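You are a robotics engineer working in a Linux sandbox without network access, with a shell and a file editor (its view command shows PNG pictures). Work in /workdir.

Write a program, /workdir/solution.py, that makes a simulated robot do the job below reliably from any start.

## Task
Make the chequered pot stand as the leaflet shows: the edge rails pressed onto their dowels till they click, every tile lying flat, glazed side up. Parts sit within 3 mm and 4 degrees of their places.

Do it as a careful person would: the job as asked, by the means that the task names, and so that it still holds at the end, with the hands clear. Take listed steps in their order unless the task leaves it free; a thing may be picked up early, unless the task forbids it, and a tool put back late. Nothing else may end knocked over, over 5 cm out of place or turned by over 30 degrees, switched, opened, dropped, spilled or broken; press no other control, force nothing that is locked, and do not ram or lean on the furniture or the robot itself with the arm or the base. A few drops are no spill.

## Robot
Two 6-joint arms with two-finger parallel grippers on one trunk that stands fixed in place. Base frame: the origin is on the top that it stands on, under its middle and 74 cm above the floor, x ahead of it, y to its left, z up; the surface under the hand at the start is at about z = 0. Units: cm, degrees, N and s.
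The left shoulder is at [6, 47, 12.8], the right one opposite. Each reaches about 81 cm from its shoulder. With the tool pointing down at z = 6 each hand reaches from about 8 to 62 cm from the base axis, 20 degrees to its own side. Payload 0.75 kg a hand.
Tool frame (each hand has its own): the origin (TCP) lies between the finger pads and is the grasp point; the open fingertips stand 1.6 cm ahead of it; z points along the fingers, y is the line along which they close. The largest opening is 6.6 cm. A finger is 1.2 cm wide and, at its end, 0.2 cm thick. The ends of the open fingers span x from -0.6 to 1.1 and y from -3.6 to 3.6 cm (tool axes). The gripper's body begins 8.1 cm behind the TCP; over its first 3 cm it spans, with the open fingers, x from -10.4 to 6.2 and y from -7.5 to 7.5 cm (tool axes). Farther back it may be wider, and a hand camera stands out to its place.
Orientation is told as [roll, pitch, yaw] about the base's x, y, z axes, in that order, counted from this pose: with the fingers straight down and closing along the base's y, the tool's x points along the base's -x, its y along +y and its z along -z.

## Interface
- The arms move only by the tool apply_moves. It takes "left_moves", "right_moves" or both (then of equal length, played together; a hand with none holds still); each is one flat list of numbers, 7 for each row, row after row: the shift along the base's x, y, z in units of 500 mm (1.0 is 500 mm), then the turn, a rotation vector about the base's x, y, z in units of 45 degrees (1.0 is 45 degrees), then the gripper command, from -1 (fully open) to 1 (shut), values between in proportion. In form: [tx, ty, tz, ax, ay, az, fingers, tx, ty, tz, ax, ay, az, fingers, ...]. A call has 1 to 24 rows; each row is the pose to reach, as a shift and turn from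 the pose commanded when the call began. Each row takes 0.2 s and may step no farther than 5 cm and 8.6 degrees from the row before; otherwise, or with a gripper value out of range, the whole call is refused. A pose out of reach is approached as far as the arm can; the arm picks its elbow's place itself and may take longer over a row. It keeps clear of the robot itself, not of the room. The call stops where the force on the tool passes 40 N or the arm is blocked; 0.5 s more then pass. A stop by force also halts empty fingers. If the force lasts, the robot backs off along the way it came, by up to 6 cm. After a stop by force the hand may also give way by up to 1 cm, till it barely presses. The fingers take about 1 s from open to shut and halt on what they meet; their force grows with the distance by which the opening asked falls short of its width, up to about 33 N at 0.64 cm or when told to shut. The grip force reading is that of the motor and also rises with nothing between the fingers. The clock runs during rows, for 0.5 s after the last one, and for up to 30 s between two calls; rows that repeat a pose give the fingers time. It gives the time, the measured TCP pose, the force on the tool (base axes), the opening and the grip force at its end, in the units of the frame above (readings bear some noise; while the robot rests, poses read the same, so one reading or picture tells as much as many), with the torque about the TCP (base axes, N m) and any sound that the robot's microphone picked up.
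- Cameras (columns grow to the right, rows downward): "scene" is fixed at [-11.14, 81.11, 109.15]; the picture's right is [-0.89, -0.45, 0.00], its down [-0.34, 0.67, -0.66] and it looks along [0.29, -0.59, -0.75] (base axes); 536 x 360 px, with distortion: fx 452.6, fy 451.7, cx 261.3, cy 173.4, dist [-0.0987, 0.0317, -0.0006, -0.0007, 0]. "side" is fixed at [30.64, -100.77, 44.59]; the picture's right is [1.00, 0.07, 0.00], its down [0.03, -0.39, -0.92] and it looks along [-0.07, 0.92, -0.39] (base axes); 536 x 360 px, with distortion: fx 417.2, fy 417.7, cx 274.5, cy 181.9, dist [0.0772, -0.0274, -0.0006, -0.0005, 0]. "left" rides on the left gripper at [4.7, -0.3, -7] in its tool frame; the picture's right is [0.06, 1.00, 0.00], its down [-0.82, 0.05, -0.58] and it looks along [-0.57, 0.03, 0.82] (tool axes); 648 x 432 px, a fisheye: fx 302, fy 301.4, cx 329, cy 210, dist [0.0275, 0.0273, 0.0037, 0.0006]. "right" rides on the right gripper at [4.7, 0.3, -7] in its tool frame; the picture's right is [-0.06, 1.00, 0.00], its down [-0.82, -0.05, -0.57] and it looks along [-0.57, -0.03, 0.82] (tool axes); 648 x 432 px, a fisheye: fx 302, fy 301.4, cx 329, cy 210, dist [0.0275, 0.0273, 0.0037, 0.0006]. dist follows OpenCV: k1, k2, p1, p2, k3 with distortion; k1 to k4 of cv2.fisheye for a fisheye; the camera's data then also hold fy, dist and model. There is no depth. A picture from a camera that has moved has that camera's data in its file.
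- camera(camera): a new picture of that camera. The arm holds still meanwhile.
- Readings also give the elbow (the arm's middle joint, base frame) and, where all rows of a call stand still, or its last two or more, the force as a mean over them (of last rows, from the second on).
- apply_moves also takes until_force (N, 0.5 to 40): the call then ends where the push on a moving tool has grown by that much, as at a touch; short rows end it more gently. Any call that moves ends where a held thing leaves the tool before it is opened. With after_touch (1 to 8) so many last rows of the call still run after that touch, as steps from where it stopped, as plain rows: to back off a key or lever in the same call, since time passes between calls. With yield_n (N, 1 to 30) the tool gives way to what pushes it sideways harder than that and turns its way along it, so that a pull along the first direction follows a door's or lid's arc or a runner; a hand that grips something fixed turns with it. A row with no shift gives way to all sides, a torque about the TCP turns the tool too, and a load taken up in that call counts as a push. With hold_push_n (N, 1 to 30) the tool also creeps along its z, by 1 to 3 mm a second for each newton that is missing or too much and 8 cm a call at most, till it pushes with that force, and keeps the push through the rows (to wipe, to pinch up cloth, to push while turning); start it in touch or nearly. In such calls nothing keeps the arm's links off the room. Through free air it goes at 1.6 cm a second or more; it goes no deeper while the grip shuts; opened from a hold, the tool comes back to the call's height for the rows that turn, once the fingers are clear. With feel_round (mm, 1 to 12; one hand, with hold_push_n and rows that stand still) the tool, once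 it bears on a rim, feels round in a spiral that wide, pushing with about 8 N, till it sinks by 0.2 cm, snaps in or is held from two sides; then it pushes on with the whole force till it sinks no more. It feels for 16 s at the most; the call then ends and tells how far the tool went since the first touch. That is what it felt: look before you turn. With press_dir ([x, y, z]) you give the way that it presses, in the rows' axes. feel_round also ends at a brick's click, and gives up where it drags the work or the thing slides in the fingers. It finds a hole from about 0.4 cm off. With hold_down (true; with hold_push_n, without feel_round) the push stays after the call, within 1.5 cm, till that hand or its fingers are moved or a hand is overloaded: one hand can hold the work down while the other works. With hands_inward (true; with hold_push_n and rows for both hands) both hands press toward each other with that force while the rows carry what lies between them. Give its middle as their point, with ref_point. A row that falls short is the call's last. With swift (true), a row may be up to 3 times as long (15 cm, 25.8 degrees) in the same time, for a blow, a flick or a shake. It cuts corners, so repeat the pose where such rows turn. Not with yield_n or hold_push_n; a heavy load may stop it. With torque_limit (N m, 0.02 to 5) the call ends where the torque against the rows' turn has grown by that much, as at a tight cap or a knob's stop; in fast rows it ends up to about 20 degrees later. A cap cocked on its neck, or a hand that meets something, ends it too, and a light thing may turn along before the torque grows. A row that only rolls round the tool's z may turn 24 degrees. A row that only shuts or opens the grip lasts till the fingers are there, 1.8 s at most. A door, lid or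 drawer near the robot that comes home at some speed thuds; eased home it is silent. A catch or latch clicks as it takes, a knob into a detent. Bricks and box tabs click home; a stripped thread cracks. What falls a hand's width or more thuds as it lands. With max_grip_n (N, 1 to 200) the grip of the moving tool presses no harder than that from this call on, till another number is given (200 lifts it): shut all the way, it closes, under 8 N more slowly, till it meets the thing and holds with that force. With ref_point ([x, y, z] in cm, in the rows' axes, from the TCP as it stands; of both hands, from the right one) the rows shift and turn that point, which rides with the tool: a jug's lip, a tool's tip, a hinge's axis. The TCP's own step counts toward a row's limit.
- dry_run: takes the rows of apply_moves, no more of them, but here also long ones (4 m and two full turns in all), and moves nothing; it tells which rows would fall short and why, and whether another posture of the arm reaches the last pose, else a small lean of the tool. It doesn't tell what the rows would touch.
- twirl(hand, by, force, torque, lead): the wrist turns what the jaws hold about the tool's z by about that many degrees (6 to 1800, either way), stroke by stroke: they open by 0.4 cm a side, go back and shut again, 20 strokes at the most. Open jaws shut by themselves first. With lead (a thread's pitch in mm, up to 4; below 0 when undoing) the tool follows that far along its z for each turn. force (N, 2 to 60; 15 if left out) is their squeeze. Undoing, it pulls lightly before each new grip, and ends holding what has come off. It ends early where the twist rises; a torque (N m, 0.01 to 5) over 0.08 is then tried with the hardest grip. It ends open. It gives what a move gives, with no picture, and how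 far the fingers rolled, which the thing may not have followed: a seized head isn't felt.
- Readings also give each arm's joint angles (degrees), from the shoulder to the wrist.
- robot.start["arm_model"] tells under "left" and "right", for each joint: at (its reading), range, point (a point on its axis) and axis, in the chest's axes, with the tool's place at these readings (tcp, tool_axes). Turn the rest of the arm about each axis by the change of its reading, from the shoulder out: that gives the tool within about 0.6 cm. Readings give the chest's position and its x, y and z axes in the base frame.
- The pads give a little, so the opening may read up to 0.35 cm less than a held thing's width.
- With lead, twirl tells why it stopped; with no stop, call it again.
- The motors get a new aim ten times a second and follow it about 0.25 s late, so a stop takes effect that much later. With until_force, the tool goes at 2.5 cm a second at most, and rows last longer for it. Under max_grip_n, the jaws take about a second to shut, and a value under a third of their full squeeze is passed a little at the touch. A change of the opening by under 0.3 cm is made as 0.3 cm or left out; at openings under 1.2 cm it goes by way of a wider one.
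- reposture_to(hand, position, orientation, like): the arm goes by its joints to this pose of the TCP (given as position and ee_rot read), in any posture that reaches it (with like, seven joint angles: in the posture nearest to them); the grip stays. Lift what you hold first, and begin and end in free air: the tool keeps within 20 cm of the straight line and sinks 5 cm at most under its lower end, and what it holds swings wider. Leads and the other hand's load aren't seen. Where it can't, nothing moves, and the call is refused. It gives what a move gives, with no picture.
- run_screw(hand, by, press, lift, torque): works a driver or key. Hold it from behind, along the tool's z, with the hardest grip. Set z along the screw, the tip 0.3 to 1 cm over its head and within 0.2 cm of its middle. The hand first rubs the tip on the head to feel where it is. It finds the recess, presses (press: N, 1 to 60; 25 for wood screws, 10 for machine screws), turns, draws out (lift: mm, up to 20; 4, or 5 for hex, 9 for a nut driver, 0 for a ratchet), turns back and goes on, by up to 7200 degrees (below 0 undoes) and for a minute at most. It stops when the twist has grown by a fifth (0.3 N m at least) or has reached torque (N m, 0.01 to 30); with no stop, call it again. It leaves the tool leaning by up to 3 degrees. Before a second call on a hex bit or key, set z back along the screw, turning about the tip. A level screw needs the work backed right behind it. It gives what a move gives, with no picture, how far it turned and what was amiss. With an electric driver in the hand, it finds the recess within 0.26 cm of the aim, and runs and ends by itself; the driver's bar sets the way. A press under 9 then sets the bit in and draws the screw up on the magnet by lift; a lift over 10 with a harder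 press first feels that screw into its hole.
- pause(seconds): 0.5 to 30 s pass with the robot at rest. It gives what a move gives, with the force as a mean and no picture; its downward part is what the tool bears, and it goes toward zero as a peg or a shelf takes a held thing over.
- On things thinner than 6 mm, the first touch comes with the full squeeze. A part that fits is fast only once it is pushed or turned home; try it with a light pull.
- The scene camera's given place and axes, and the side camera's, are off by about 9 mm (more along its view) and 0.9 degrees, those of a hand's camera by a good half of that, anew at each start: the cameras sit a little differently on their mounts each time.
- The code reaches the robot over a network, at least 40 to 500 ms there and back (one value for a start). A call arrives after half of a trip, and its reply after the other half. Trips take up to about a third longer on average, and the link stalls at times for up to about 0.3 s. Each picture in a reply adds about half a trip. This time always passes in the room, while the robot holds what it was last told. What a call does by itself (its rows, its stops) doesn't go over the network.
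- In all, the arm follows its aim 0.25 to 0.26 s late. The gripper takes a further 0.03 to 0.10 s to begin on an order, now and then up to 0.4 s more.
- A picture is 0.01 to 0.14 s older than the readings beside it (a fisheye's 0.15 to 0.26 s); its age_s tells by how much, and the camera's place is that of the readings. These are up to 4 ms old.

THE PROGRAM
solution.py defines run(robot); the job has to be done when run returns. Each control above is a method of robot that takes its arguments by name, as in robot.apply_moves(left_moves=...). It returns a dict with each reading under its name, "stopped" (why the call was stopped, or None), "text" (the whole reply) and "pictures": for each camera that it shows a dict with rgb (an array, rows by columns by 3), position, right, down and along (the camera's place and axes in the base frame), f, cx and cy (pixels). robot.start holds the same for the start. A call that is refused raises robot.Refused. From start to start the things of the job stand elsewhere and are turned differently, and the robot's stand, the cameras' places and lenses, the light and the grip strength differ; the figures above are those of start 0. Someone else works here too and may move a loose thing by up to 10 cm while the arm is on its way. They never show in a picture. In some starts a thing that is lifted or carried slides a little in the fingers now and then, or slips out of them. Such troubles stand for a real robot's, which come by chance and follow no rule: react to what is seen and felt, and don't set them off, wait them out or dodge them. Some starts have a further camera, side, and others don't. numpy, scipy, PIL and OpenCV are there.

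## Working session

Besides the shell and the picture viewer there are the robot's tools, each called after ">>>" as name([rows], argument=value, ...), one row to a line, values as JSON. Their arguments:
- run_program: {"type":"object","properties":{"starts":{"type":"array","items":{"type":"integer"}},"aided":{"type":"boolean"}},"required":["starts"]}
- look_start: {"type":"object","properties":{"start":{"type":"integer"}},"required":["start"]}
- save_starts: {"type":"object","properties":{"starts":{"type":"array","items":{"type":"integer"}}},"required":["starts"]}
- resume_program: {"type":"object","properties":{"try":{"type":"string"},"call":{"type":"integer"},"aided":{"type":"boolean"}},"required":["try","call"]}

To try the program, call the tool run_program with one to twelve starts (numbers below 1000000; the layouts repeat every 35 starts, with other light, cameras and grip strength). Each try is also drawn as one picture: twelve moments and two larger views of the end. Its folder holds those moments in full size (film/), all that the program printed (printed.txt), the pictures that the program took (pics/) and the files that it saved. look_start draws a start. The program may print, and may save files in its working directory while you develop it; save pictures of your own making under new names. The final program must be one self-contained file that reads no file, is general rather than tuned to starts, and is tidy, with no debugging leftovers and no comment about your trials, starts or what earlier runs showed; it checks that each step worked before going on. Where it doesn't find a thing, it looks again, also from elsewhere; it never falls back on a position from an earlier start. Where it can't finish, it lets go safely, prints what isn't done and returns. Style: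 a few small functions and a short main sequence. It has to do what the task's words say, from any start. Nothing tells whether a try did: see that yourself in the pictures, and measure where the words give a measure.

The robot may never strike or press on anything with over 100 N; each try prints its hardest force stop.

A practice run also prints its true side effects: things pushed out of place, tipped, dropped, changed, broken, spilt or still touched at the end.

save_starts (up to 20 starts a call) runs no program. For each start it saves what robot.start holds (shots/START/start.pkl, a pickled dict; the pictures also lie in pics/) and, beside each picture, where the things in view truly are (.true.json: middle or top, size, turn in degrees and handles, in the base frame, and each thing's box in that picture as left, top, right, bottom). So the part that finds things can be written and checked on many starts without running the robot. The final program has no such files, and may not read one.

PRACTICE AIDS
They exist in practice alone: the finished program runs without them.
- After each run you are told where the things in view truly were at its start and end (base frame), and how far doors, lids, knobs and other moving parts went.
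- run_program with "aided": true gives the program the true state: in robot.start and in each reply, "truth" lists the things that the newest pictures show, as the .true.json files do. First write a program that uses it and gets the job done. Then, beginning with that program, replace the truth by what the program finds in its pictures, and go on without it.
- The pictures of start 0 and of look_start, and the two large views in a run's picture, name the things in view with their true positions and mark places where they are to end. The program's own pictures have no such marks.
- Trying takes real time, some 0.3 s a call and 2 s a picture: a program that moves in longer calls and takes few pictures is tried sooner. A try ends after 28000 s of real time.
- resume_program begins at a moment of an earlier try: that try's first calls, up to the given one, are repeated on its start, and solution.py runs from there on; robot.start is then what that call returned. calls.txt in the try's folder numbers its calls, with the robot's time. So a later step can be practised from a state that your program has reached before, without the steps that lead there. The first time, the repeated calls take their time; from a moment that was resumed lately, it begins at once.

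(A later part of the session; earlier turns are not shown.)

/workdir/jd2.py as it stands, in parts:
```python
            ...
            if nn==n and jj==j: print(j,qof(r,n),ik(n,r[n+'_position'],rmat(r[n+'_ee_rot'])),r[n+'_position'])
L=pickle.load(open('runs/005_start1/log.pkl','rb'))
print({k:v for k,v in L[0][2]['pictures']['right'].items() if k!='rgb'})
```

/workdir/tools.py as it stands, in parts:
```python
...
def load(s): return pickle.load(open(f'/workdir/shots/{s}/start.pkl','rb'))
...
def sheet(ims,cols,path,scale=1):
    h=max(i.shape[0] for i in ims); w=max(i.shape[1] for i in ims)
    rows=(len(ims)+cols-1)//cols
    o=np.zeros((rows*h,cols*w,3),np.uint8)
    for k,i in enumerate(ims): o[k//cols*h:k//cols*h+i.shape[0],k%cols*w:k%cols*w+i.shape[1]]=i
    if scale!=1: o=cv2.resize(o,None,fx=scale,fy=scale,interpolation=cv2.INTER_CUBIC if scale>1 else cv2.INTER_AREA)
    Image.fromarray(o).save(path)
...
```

>>> run_program(starts=[0,1], aided=true)

```text
start 0: the program ran to its end; ended at 313 s after 272 calls; force stops 0; side effects: none; picture: runs/008_start0/film.png
truly, at the start (base frame, cm): blue tile middle [18.1, 33.3, 1.5], turned 0.0 degrees; green tile middle [32.5, 31.5, 1.8], turned -86.0 degrees; blue tile middle [15.3, -32.8, 0.6], turned -100.0 degrees; green tile middle [16.8, -9.9, 1.3], turned 13.0 degrees; blue tile middle [32.5, 23.5, 1.8], turned -88.0 degrees; green tile middle [35.0, -49.8, 1.8], turned 96.0 degrees; blue tile middle [35.1, -42.0, 1.8], turned 86.0 degrees; green tile middle [16.2, 5.1, 1.2], turned 52.0 degrees; blue tile middle [32.5, 15.5, 1.8], turned -91.0 degrees; green tile middle [32.5, -29.5, 1.8], turned -92.0 degrees; blue tile middle [8.0, -15.7, 0.6], turned 136.0 degrees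; green tile middle [3.7, 14.6, 0.6], turned 101.0 degrees; long edge rail middle [41.5, 22.8, 1.8], turned -90.0 degrees; long edge rail middle [47.0, 22.8, 1.8], turned -90.0 degrees; short edge rail middle [41.5, -37.0, 1.8], turned 0.0 degrees; short edge rail middle [47.0, -37.0, 1.8], turned 0.0 degrees
truly, at the end (base frame, cm): blue tile middle [18.1, 33.3, 1.5], turned 0.0 degrees; green tile middle [31.8, 33.8, 1.8], turned -52.0 degrees; blue tile middle [15.3, -32.8, 0.6], turned -100.0 degrees; green tile middle [16.8, -9.9, 1.3], turned 13.0 degrees; blue tile middle [34.8, 30.1, 1.8], turned -52.0 degrees; green tile middle [35.2, -50.8, 1.5], turned 90.0 degrees; blue tile middle [35.1, -42.3, 1.8], turned 86.0 degrees; green tile middle [16.2, 5.1, 1.2], turned 52.0 degrees; blue tile middle [53.6, 28.7, 1.2], turned -163.0 degrees; green tile middle [30.3, -24.1, 1.8], turned -96.0 degrees; blue tile middle [8.0, -15.7, 0.6], turned 136.0 degrees; green tile middle [3.7, 14.6, 0.6], turned 101.0 degrees; long edge rail middle [55.8, 32.6, 0.6], turned -67.0 degrees; long edge rail middle [46.6, 22.8, 3.7], turned -87.0 degrees; short edge rail middle [41.8, -37.2, 1.8], turned 0.0 degrees; short edge rail middle [47.3, -37.2, 1.8], turned 1.0 degrees

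start 1: the program ran to its end; ended at 349 s after 274 calls; force stops 0; side effects: none; picture: runs/008_start1/film.png
truly, at the start (base frame, cm): blue tile middle [10.5, 20.4, 0.6], turned -115.0 degrees; green tile middle [32.5, 41.5, 1.8], turned -86.0 degrees; blue tile middle [22.1, -7.7, 1.8], turned -76.0 degrees; green tile middle [16.8, -34.6, 1.3], turned -108.0 degrees; blue tile middle [32.8, 32.5, 1.8], turned 11.0 degrees; green tile middle [43.9, -40.8, 1.5], turned -1.0 degrees; blue tile middle [32.5, -27.5, 1.8], turned -87.0 degrees; green tile middle [20.4, 8.0, 1.8], turned -72.0 degrees; blue tile middle [32.5, 25.5, 1.8], turned -91.0 degrees; green tile middle [32.5, -19.5, 1.8], turned -92.0 degrees; blue tile middle [22.3, -26.7, 1.8], turned 62.0 degrees; green tile middle [22.1, 45.1, 1.8], turned 88.0 degrees; long edge rail middle [41.5, 32.8, 1.8], turned -90.0 degrees; long edge rail middle [47.0, 32.8, 1.8], turned -90.0 degrees; short edge rail middle [41.5, -27.0, 1.8], turned 0.0 degrees; short edge rail middle [47.0, -27.0, 1.8], turned 0.0 degrees
truly, at the end (base frame, cm): blue tile middle [10.5, 20.4, 0.6], turned -115.0 degrees; green tile middle [32.6, 41.7, 1.8], turned -87.0 degrees; blue tile middle [22.1, -7.7, 1.8], turned -76.0 degrees; green tile middle [16.8, -34.6, 1.3], turned -108.0 degrees; blue tile middle [22.8, 23.1, 1.8], turned 44.0 degrees; green tile middle [47.8, -44.8, 0.6], turned 1.0 degrees; blue tile middle [32.6, -27.8, 1.8], turned -85.0 degrees; green tile middle [20.4, 8.0, 1.8], turned -72.0 degrees; blue tile middle [33.5, 21.8, 1.8], turned -41.0 degrees; green tile middle [33.1, -19.6, 1.8], turned -88.0 degrees; blue tile middle [22.3, -26.7, 1.8], turned 62.0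 degrees; green tile middle [22.1, 45.1, 1.8], turned 88.0 degrees; long edge rail middle [41.8, 32.7, 1.8], turned -93.0 degrees; long edge rail middle [47.3, 32.8, 1.8], turned -94.0 degrees; short edge rail middle [40.0, -27.4, 1.8], turned 9.0 degrees; short edge rail middle [47.4, -26.9, 1.8], turned 6.0 degrees
```

```bash
cd /workdir; cat runs/008_start0/out.txt | head -120
```

```text
blue tile 0 [-0.03  0.17 -0.13 -0.42 -0.69 -0.43] [ 1.1  0.7  0.1 -1.  -1.2  1.7]
blue tile 1 [0.1  0.16 0.17 0.31 0.04 0.07] [ 1.   0.6 -0.1 -0.9 -1.1  1.4]
blue tile 2 [ 0.05 -0.01 -0.01 -0.34  0.35  0.1 ] [ 0.9  0.8 -0.3 -0.9 -0.9  1.2]
green tile 0 [ 0.14 -0.31 -0.28 -0.05 -0.21 -0.43] [ 0.3 -0.5  0.1 -1.1 -0.7  0.3]
green tile 1 [ 0.14 -0.01  0.26  0.14 -0.16 -0.53] [ 0.2 -0.6  0.1 -1.1 -0.6  0.5]
green tile 2 [-0.03  0.01  0.06 -0.08 -0.11 -0.27] [ 0.2 -0.6 -0.  -1.1 -0.5  0.7]
green tile 0 [-0.06  0.13  0.41  0.02 -1.1   0.24] [ 0.7  0.3 -0.1 -0.6 -0.5  0.8]
green tile 1 [ 0.03  0.03  0.13  0.13 -0.39  0.17] [ 0.7  0.1 -0.  -0.6 -0.6  0.7]
green tile 2 [-0.01 -0.07  0.05  0.1  -0.09 -0.13] [ 0.6 -0.   0.  -0.5 -0.6  0.6]
   [ 0.02 -0.12 -0.17 -0.22  0.28 -0.23]
   [-0.01 -0.07  0.04 -0.2   0.08 -0.03]
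shut 4.7 32.7 47.5 [ 0.04 -0.06  0.19 -0.17 -0.22 -0.03]
  place [-0.12 -0.41 -0.45 -0.2   0.66  0.14] 4.7
  place [ 0.01 -0.14 -0.01 -0.2   0.09 -0.07] 4.7
  place [ 0.02  0.03  0.18 -0.1  -0.   -0.  ] 4.7
  place [ 0.02  0.04  0.21 -0.1   0.    0.1 ] 4.7
blue tile 0 [-0.2  -0.09 -0.07  0.11  0.19 -0.03] [ 0.4  0.4 -0.5 -0.4 -0.3  0.4]
blue tile 1 [-0.03 -0.03  0.09  0.01  0.1  -0.2 ] [ 0.4  0.4 -0.6 -0.3 -0.2  0.5]
blue tile 2 [-0.02 -0.03  0.08  0.01  0.2  -0.2 ] [ 0.3  0.4 -0.6 -0.3 -0.   0.5]
   [-0.1   0.01 -0.09  0.09 -0.01  0.07]
   [-0.03  0.02  0.01  0.09 -0.01  0.17]
shut 4.7 32.7 71.4 [ 0.03  0.01  0.16 -0.11 -0.19  0.03]
  place [-0.09 -0.41 -0.39 -0.3   0.47  0.27] 4.7
  place [-0.07 -0.14  0.05 -0.1   0.28  0.3 ] 4.7
  place [ 0.   -0.05  0.16  0.    0.19  0.37] 4.7
  place [ 0.02  0.13  0.23  0.1   0.   -0.2 ] 4.7
green tile 0 [-0.12 -0.13 -0.34  0.2   0.39 -0.07] [ 0.3  0.3 -0.7 -0.1 -0.   0.2]
green tile 1 [-0.05 -0.13  0.02  0.01  0.2  -0.1 ] [ 0.1  0.3 -0.6 -0.1  0.   0.1]
green tile 2 [-0.05 -0.09  0.09 -0.   -0.   -0.1 ] [ 0.1  0.1 -0.5 -0.1  0.1  0.1]
blue tile 0 [ 0.06  0.01  0.6   1.25 -0.3   0.15] [ 0.1  0.6 -0.7 -0.2  0.  -0.2]
blue tile 1 [ 0.02 -0.03  0.24  0.28 -0.14 -0.23] [ 0.   0.3 -0.6 -0.2  0.  -0.1]
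blue tile 2 [ 0.01 -0.05  0.09  0.07 -0.07 -0.2 ] [ 0.   0.1 -0.5 -0.2  0.   0. ]
short edge rail 0 [-0.23 -0.02 -0.4  -0.   -0.28  0.2 ] [ 0.5 -0.7  0.8 -1.2 -1.6  1.1]
short edge rail 1 [-0.02  0.03  0.11 -0.2  -0.28 -0.1 ] [ 0.6 -0.8  0.8 -1.4 -1.6  1.3]
short edge rail 2 [-0.01  0.05  0.06  0.    0.09 -0.03] [ 0.6 -0.8  0.7 -1.4 -1.5  1.3]
   [-0.03 -0.07 -0.23 -0.3   0.19 -0.37]
   [0.08 0.01 0.05 0.1  0.09 0.17]
shut 1.71 32.9 110.4 [ 0.05 -0.02  0.14  0.    0.28 -0.  ]
  place [ 0.08 -0.42  0.06 -0.28 -0.   -0.5 ] 1.71
  place [ 0.03 -0.2   0.17  0.19 -0.1  -0.33] 1.71
  place [-0.09 -0.08  0.14  0.09 -0.1   0.03] 1.71
  place [-0.09 -0.03 -0.02 -0.09  0.    0.07] 1.71
short edge rail 0 [-0.14 -0.05 -0.35  0.    0.28 -0.  ] [ 0.4 -0.7  0.5 -1.1 -1.2  1. ]
short edge rail 1 [ 0.01  0.02  0.08  0.2   0.   -0.1 ] [ 0.3 -0.8  0.5 -1.  -1.2  0.9]
short edge rail 2 [ 0.02  0.02  0.1   0.2   0.   -0.1 ] [ 0.3 -0.8  0.4 -0.8 -1.2  0.9]
   [ 0.01 -0.03 -0.24  0.    0.09 -0.03]
   [ 0.03 -0.07  0.01 -0.2   0.09 -0.13]
shut 1.72 33.7 133.1 [ 0.01 -0.07  0.1  -0.3   0.09 -0.13]
  place [ 0.18 -0.11 -0.35 -0.09  0.2  -0.53] 1.72
  place [ 0.12 -0.02  0.11  0.28  0.   -0.5 ] 1.72
  place [ 0.12  0.    0.14  0.19 -0.2  -0.23] 1.71
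  place [ 0.08  0.03  0.15  0.19 -0.2  -0.13] 1.71
blue tile 0 [ 0.28 -0.1  -0.19  0.6  -0.76  0.23] [ 1.2  1.7  0.9 -1.7 -2.9  2.1]
blue tile 1 [ 0.09 -0.08  0.13 -0.   -0.    0.2 ] [ 1.2  1.7  0.6 -1.7 -2.7  2.1]
blue tile 2 [ 0.06 -0.1   0.14 -0.1   0.09  0.33] [ 1.   1.7  0.4 -1.6 -2.5  2.1]
green tile 0 [-0.11 -0.   -0.27 -0.11  0.19 -0.27] [ 0.4  1.2 -0.5 -0.4 -0.8  0.4]
green tile 1 [-0.06  0.01 -0.04 -0.11  0.19 -0.27] [ 0.4  1.2 -0.4 -0.3 -0.8  0.2]
green tile 2 [-0.02  0.01  0.03 -0.11  0.19 -0.27] [ 0.4  1.3 -0.5 -0.3 -0.6 -0. ]
   [ 0.04 -0.04 -0.    0.07  0.31  0.17]
   [ 0.15 -0.03  0.04  0.03 -0.5   0.2 ]
shut 4.7 32.9 193.6 [ 0.14 -0.01  0.06  0.22 -0.49  0.13]
  place [-0.02  0.41 -0.41  0.2   0.28 -0.4 ] 4.7
  place [-0.01  0.1   0.12  0.1   0.   -0.3 ] 4.7
  place [ 0.06  0.02  0.33 -0.1  -0.09 -0.17] 4.7
  place [ 0.05  0.01  0.32 -0.1  -0.   -0.2 ] 4.7
blue tile 0 [-0.15  0.09 -0.24 -0.2   0.29 -0.03] [ 0.4  1.1 -0.7 -0.1 -0.4  0. ]
blue tile 1 [-0.04  0.03  0.02 -0.2   0.19 -0.13] [ 0.4  1.1 -0.6 -0.  -0.4 -0.2]
blue tile 2 [ 0.05  0.14  0.02  0.19  0.01 -0.07] [ 0.3  1.  -0.6 -0.2 -0.3 -0.2]
   [ 0.09 -0.   -0.1   0.19 -0.09  0.03]
   [-0.   -0.01 -0.    0.19 -0.09  0.03]
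shut 4.7 33.1 216.9 [ 0.08 -0.07  0.13  0.19 -0.19  0.23]
  place [ 0.05  0.34 -0.51 -0.    0.66 -0.34] 4.7
  place [ 0.07 -0.02  0.27  0.2   0.   -0.2 ] 4.7
  place [ 0.06 -0.11  0.33  0.   -0.19 -0.13] 4.7
  place [-0.05 -0.04 -0.05  0.   -0.19 -0.03] 4.7
green tile 0 [ 0.11  0.15 -0.43  0.35 -0.02  0.4 ] [ 0.2  1.  -1.3 -0.4  0.2 -0.2]
green tile 1 [ 0.02  0.12 -0.04  0.35 -0.02  0.4 ] [ 0.1  1.  -1.2 -0.4  0.2  0. ]
green tile 2 [ 0.03  0.09 -0.02  0.21 -0.04  0.03] [ 0.1  1.  -1.2 -0.5  0.3  0.1]
blue tile 0 [-0.02 -0.12 -0.37  0.39 -0.48  0.33] [ 0.6  0.3  0.2 -1.6 -1.5  1.3]
blue tile 1 [ 0.06 -0.12  0.2  -0.4  -0.09 -0.33] [ 0.6  0.2  0.1 -1.5 -1.6  1.1]
blue tile 2 [ 0.01 -0.05  0.25 -0.3   0.1  -0.07] [ 0.6  0.   0.1 -1.4 -1.5  1. ]
green tile 0 [ 0.02 -0.14 -0.02  0.04  0.3   0.2 ] [ 0.5  1.3 -0.4 -0.7 -0.9  0.4]
green tile 1 [ 0.1  -0.11  0.15 -0.   -0.    0.2 ] [ 0.4  1.3 -0.6 -0.7 -0.7  0.4]
green tile 2 [ 0.09 -0.14  0.26 -0.1  -0.02  0.2 ] [ 0.3  1.2 -0.8 -0.7 -0.4  0.5]
long edge rail 0 [-0.19 -0.04 -0.43  0.3  -0.09  0.17] [ 0.7  0.   0.9 -1.6 -2.1  1.5]
long edge rail 1 [ 0.02 -0.07  0.05 -0.1  -0.   -0.  ] [ 0.7  0.   0.8 -1.6 -2.1  1.4]
long edge rail 2 [ 0.04 -0.07  0.16 -0.2  -0.09 -0.03] [ 0.7 -0.1  0.7 -1.5 -2.1  1.4]
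   [ 0.02  0.02 -0.12 -0.1   0.   -0.  ]
   [ 0.05  0.07 -0.15 -0.1   0.09 -0.07]
shut 1.71 33.5 261.5 [-0.32  0.03 -0.07  0.1   0.75  0.37]
  place [-0.    0.26 -0.52  0.2   0.85 -0.21] 1.71
  place [-0.09  0.11  0.02  0.4  -0.09 -0.37] 1.71
  place [-0.08  0.1   0.04  0.4  -0.19 -0.23] 1.71
  place [-0.06 -0.18  0.27 -0.4  -0.   -0.2 ] 1.71
long edge rail 0 [-0.04  0.05 -0.63  0.3   0.09  0.23] [ 0.5 -0.5  1.2 -1.4 -2.5  1.3]
long edge rail 1 [-0.05  0.02 -0.17  0.4   0.09  0.13] [ 0.5 -0.3  1.2 -1.5 -2.3  1.4]
long edge rail 2 [-0.04 -0.08 -0.02  0.    0.09  0.13] [ 0.6 -0.2  1.  -1.5 -2.2  1.5]
   [-0.02 -0.11 -0.    0.    0.09  0.13]
   [-0.04 -0.04 -0.17 -0.1   0.28  0.  ]
shut 1.72 33.6 290.6 [-0.13 -0.03 -0.13 -0.1   0.66  0.04]
  place [ 0.15  0.15  0.92 -0.6   0.19 -0.27] 1.72
  place [ 0.13 -0.08  1.04 -1.1  -0.38 -0.27] 1.71
  place [ 0.    0.05 -0.12  0.3  -0.19  0.27] 1.71
  place [-0.03  0.03 -0.14  0.3  -0.19  0.07] 1.71
```

View /workdir/runs/008_start0/film.png

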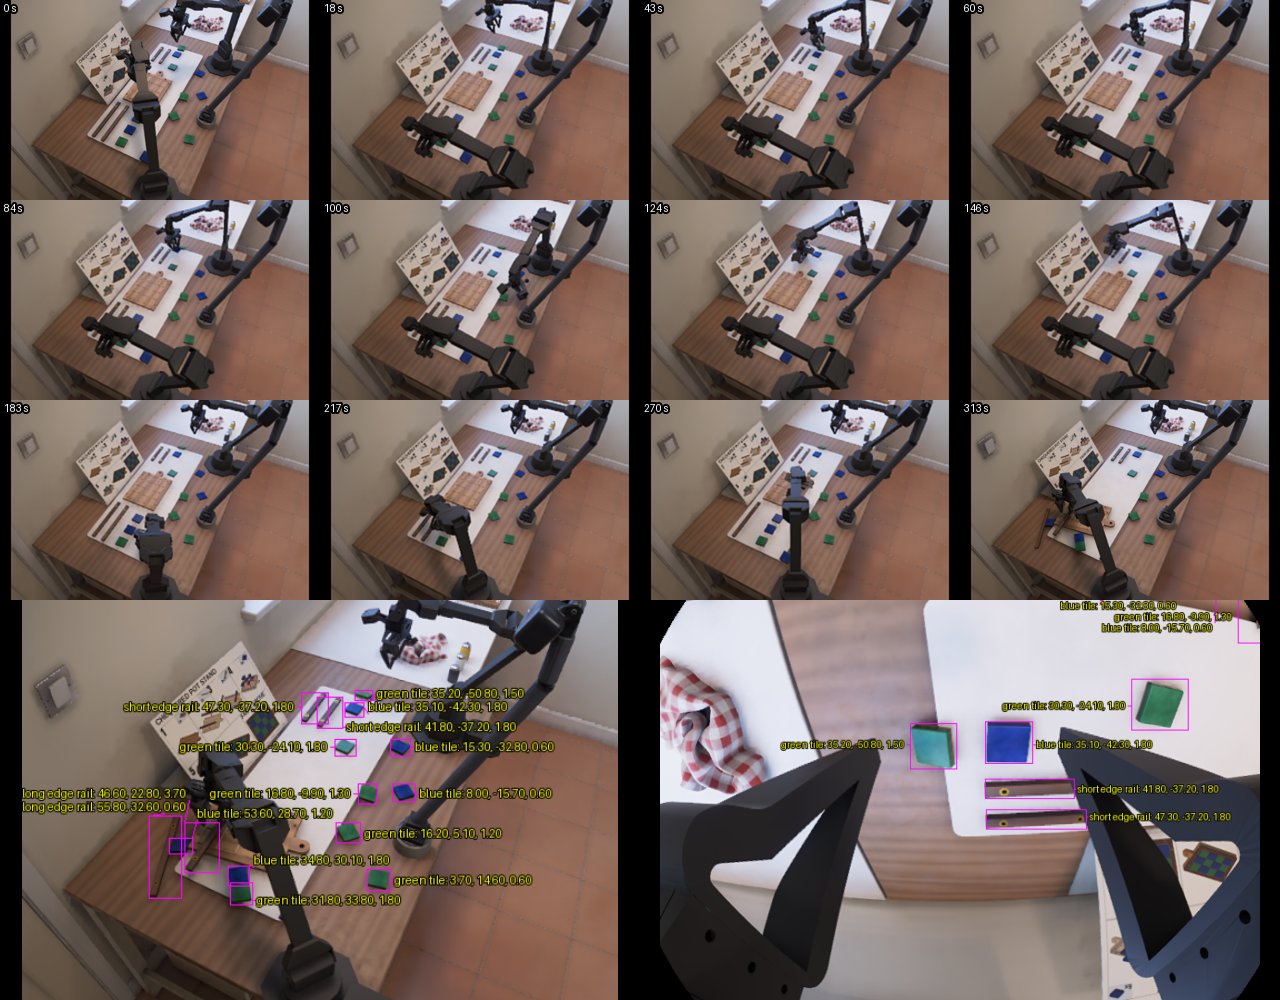

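```bash
cd /workdir; cat > sh.py <<'E'
from tools import *
import sys
L=pickle.load(open(sys.argv[1]+'/log.pkl','rb'))
tags=sys.argv[2].split(','); ims=[]
for k,r in enumerate(L):
    if r['tag'] in tags:
        im=r['pic']['rgb'].copy(); cv2.putText(im,f"{k} {r['tag']} {r['n']}",(5,420),0,.8,(255,255,0),2); ims.append(im)
a,b=int(sys.argv[3]),int(sys.argv[4])
sheet(ims[a:b],4,'v/a.png',.62)
E
python sh.py runs/008_start0 held,over 0 16
```

```text
(no output)
```

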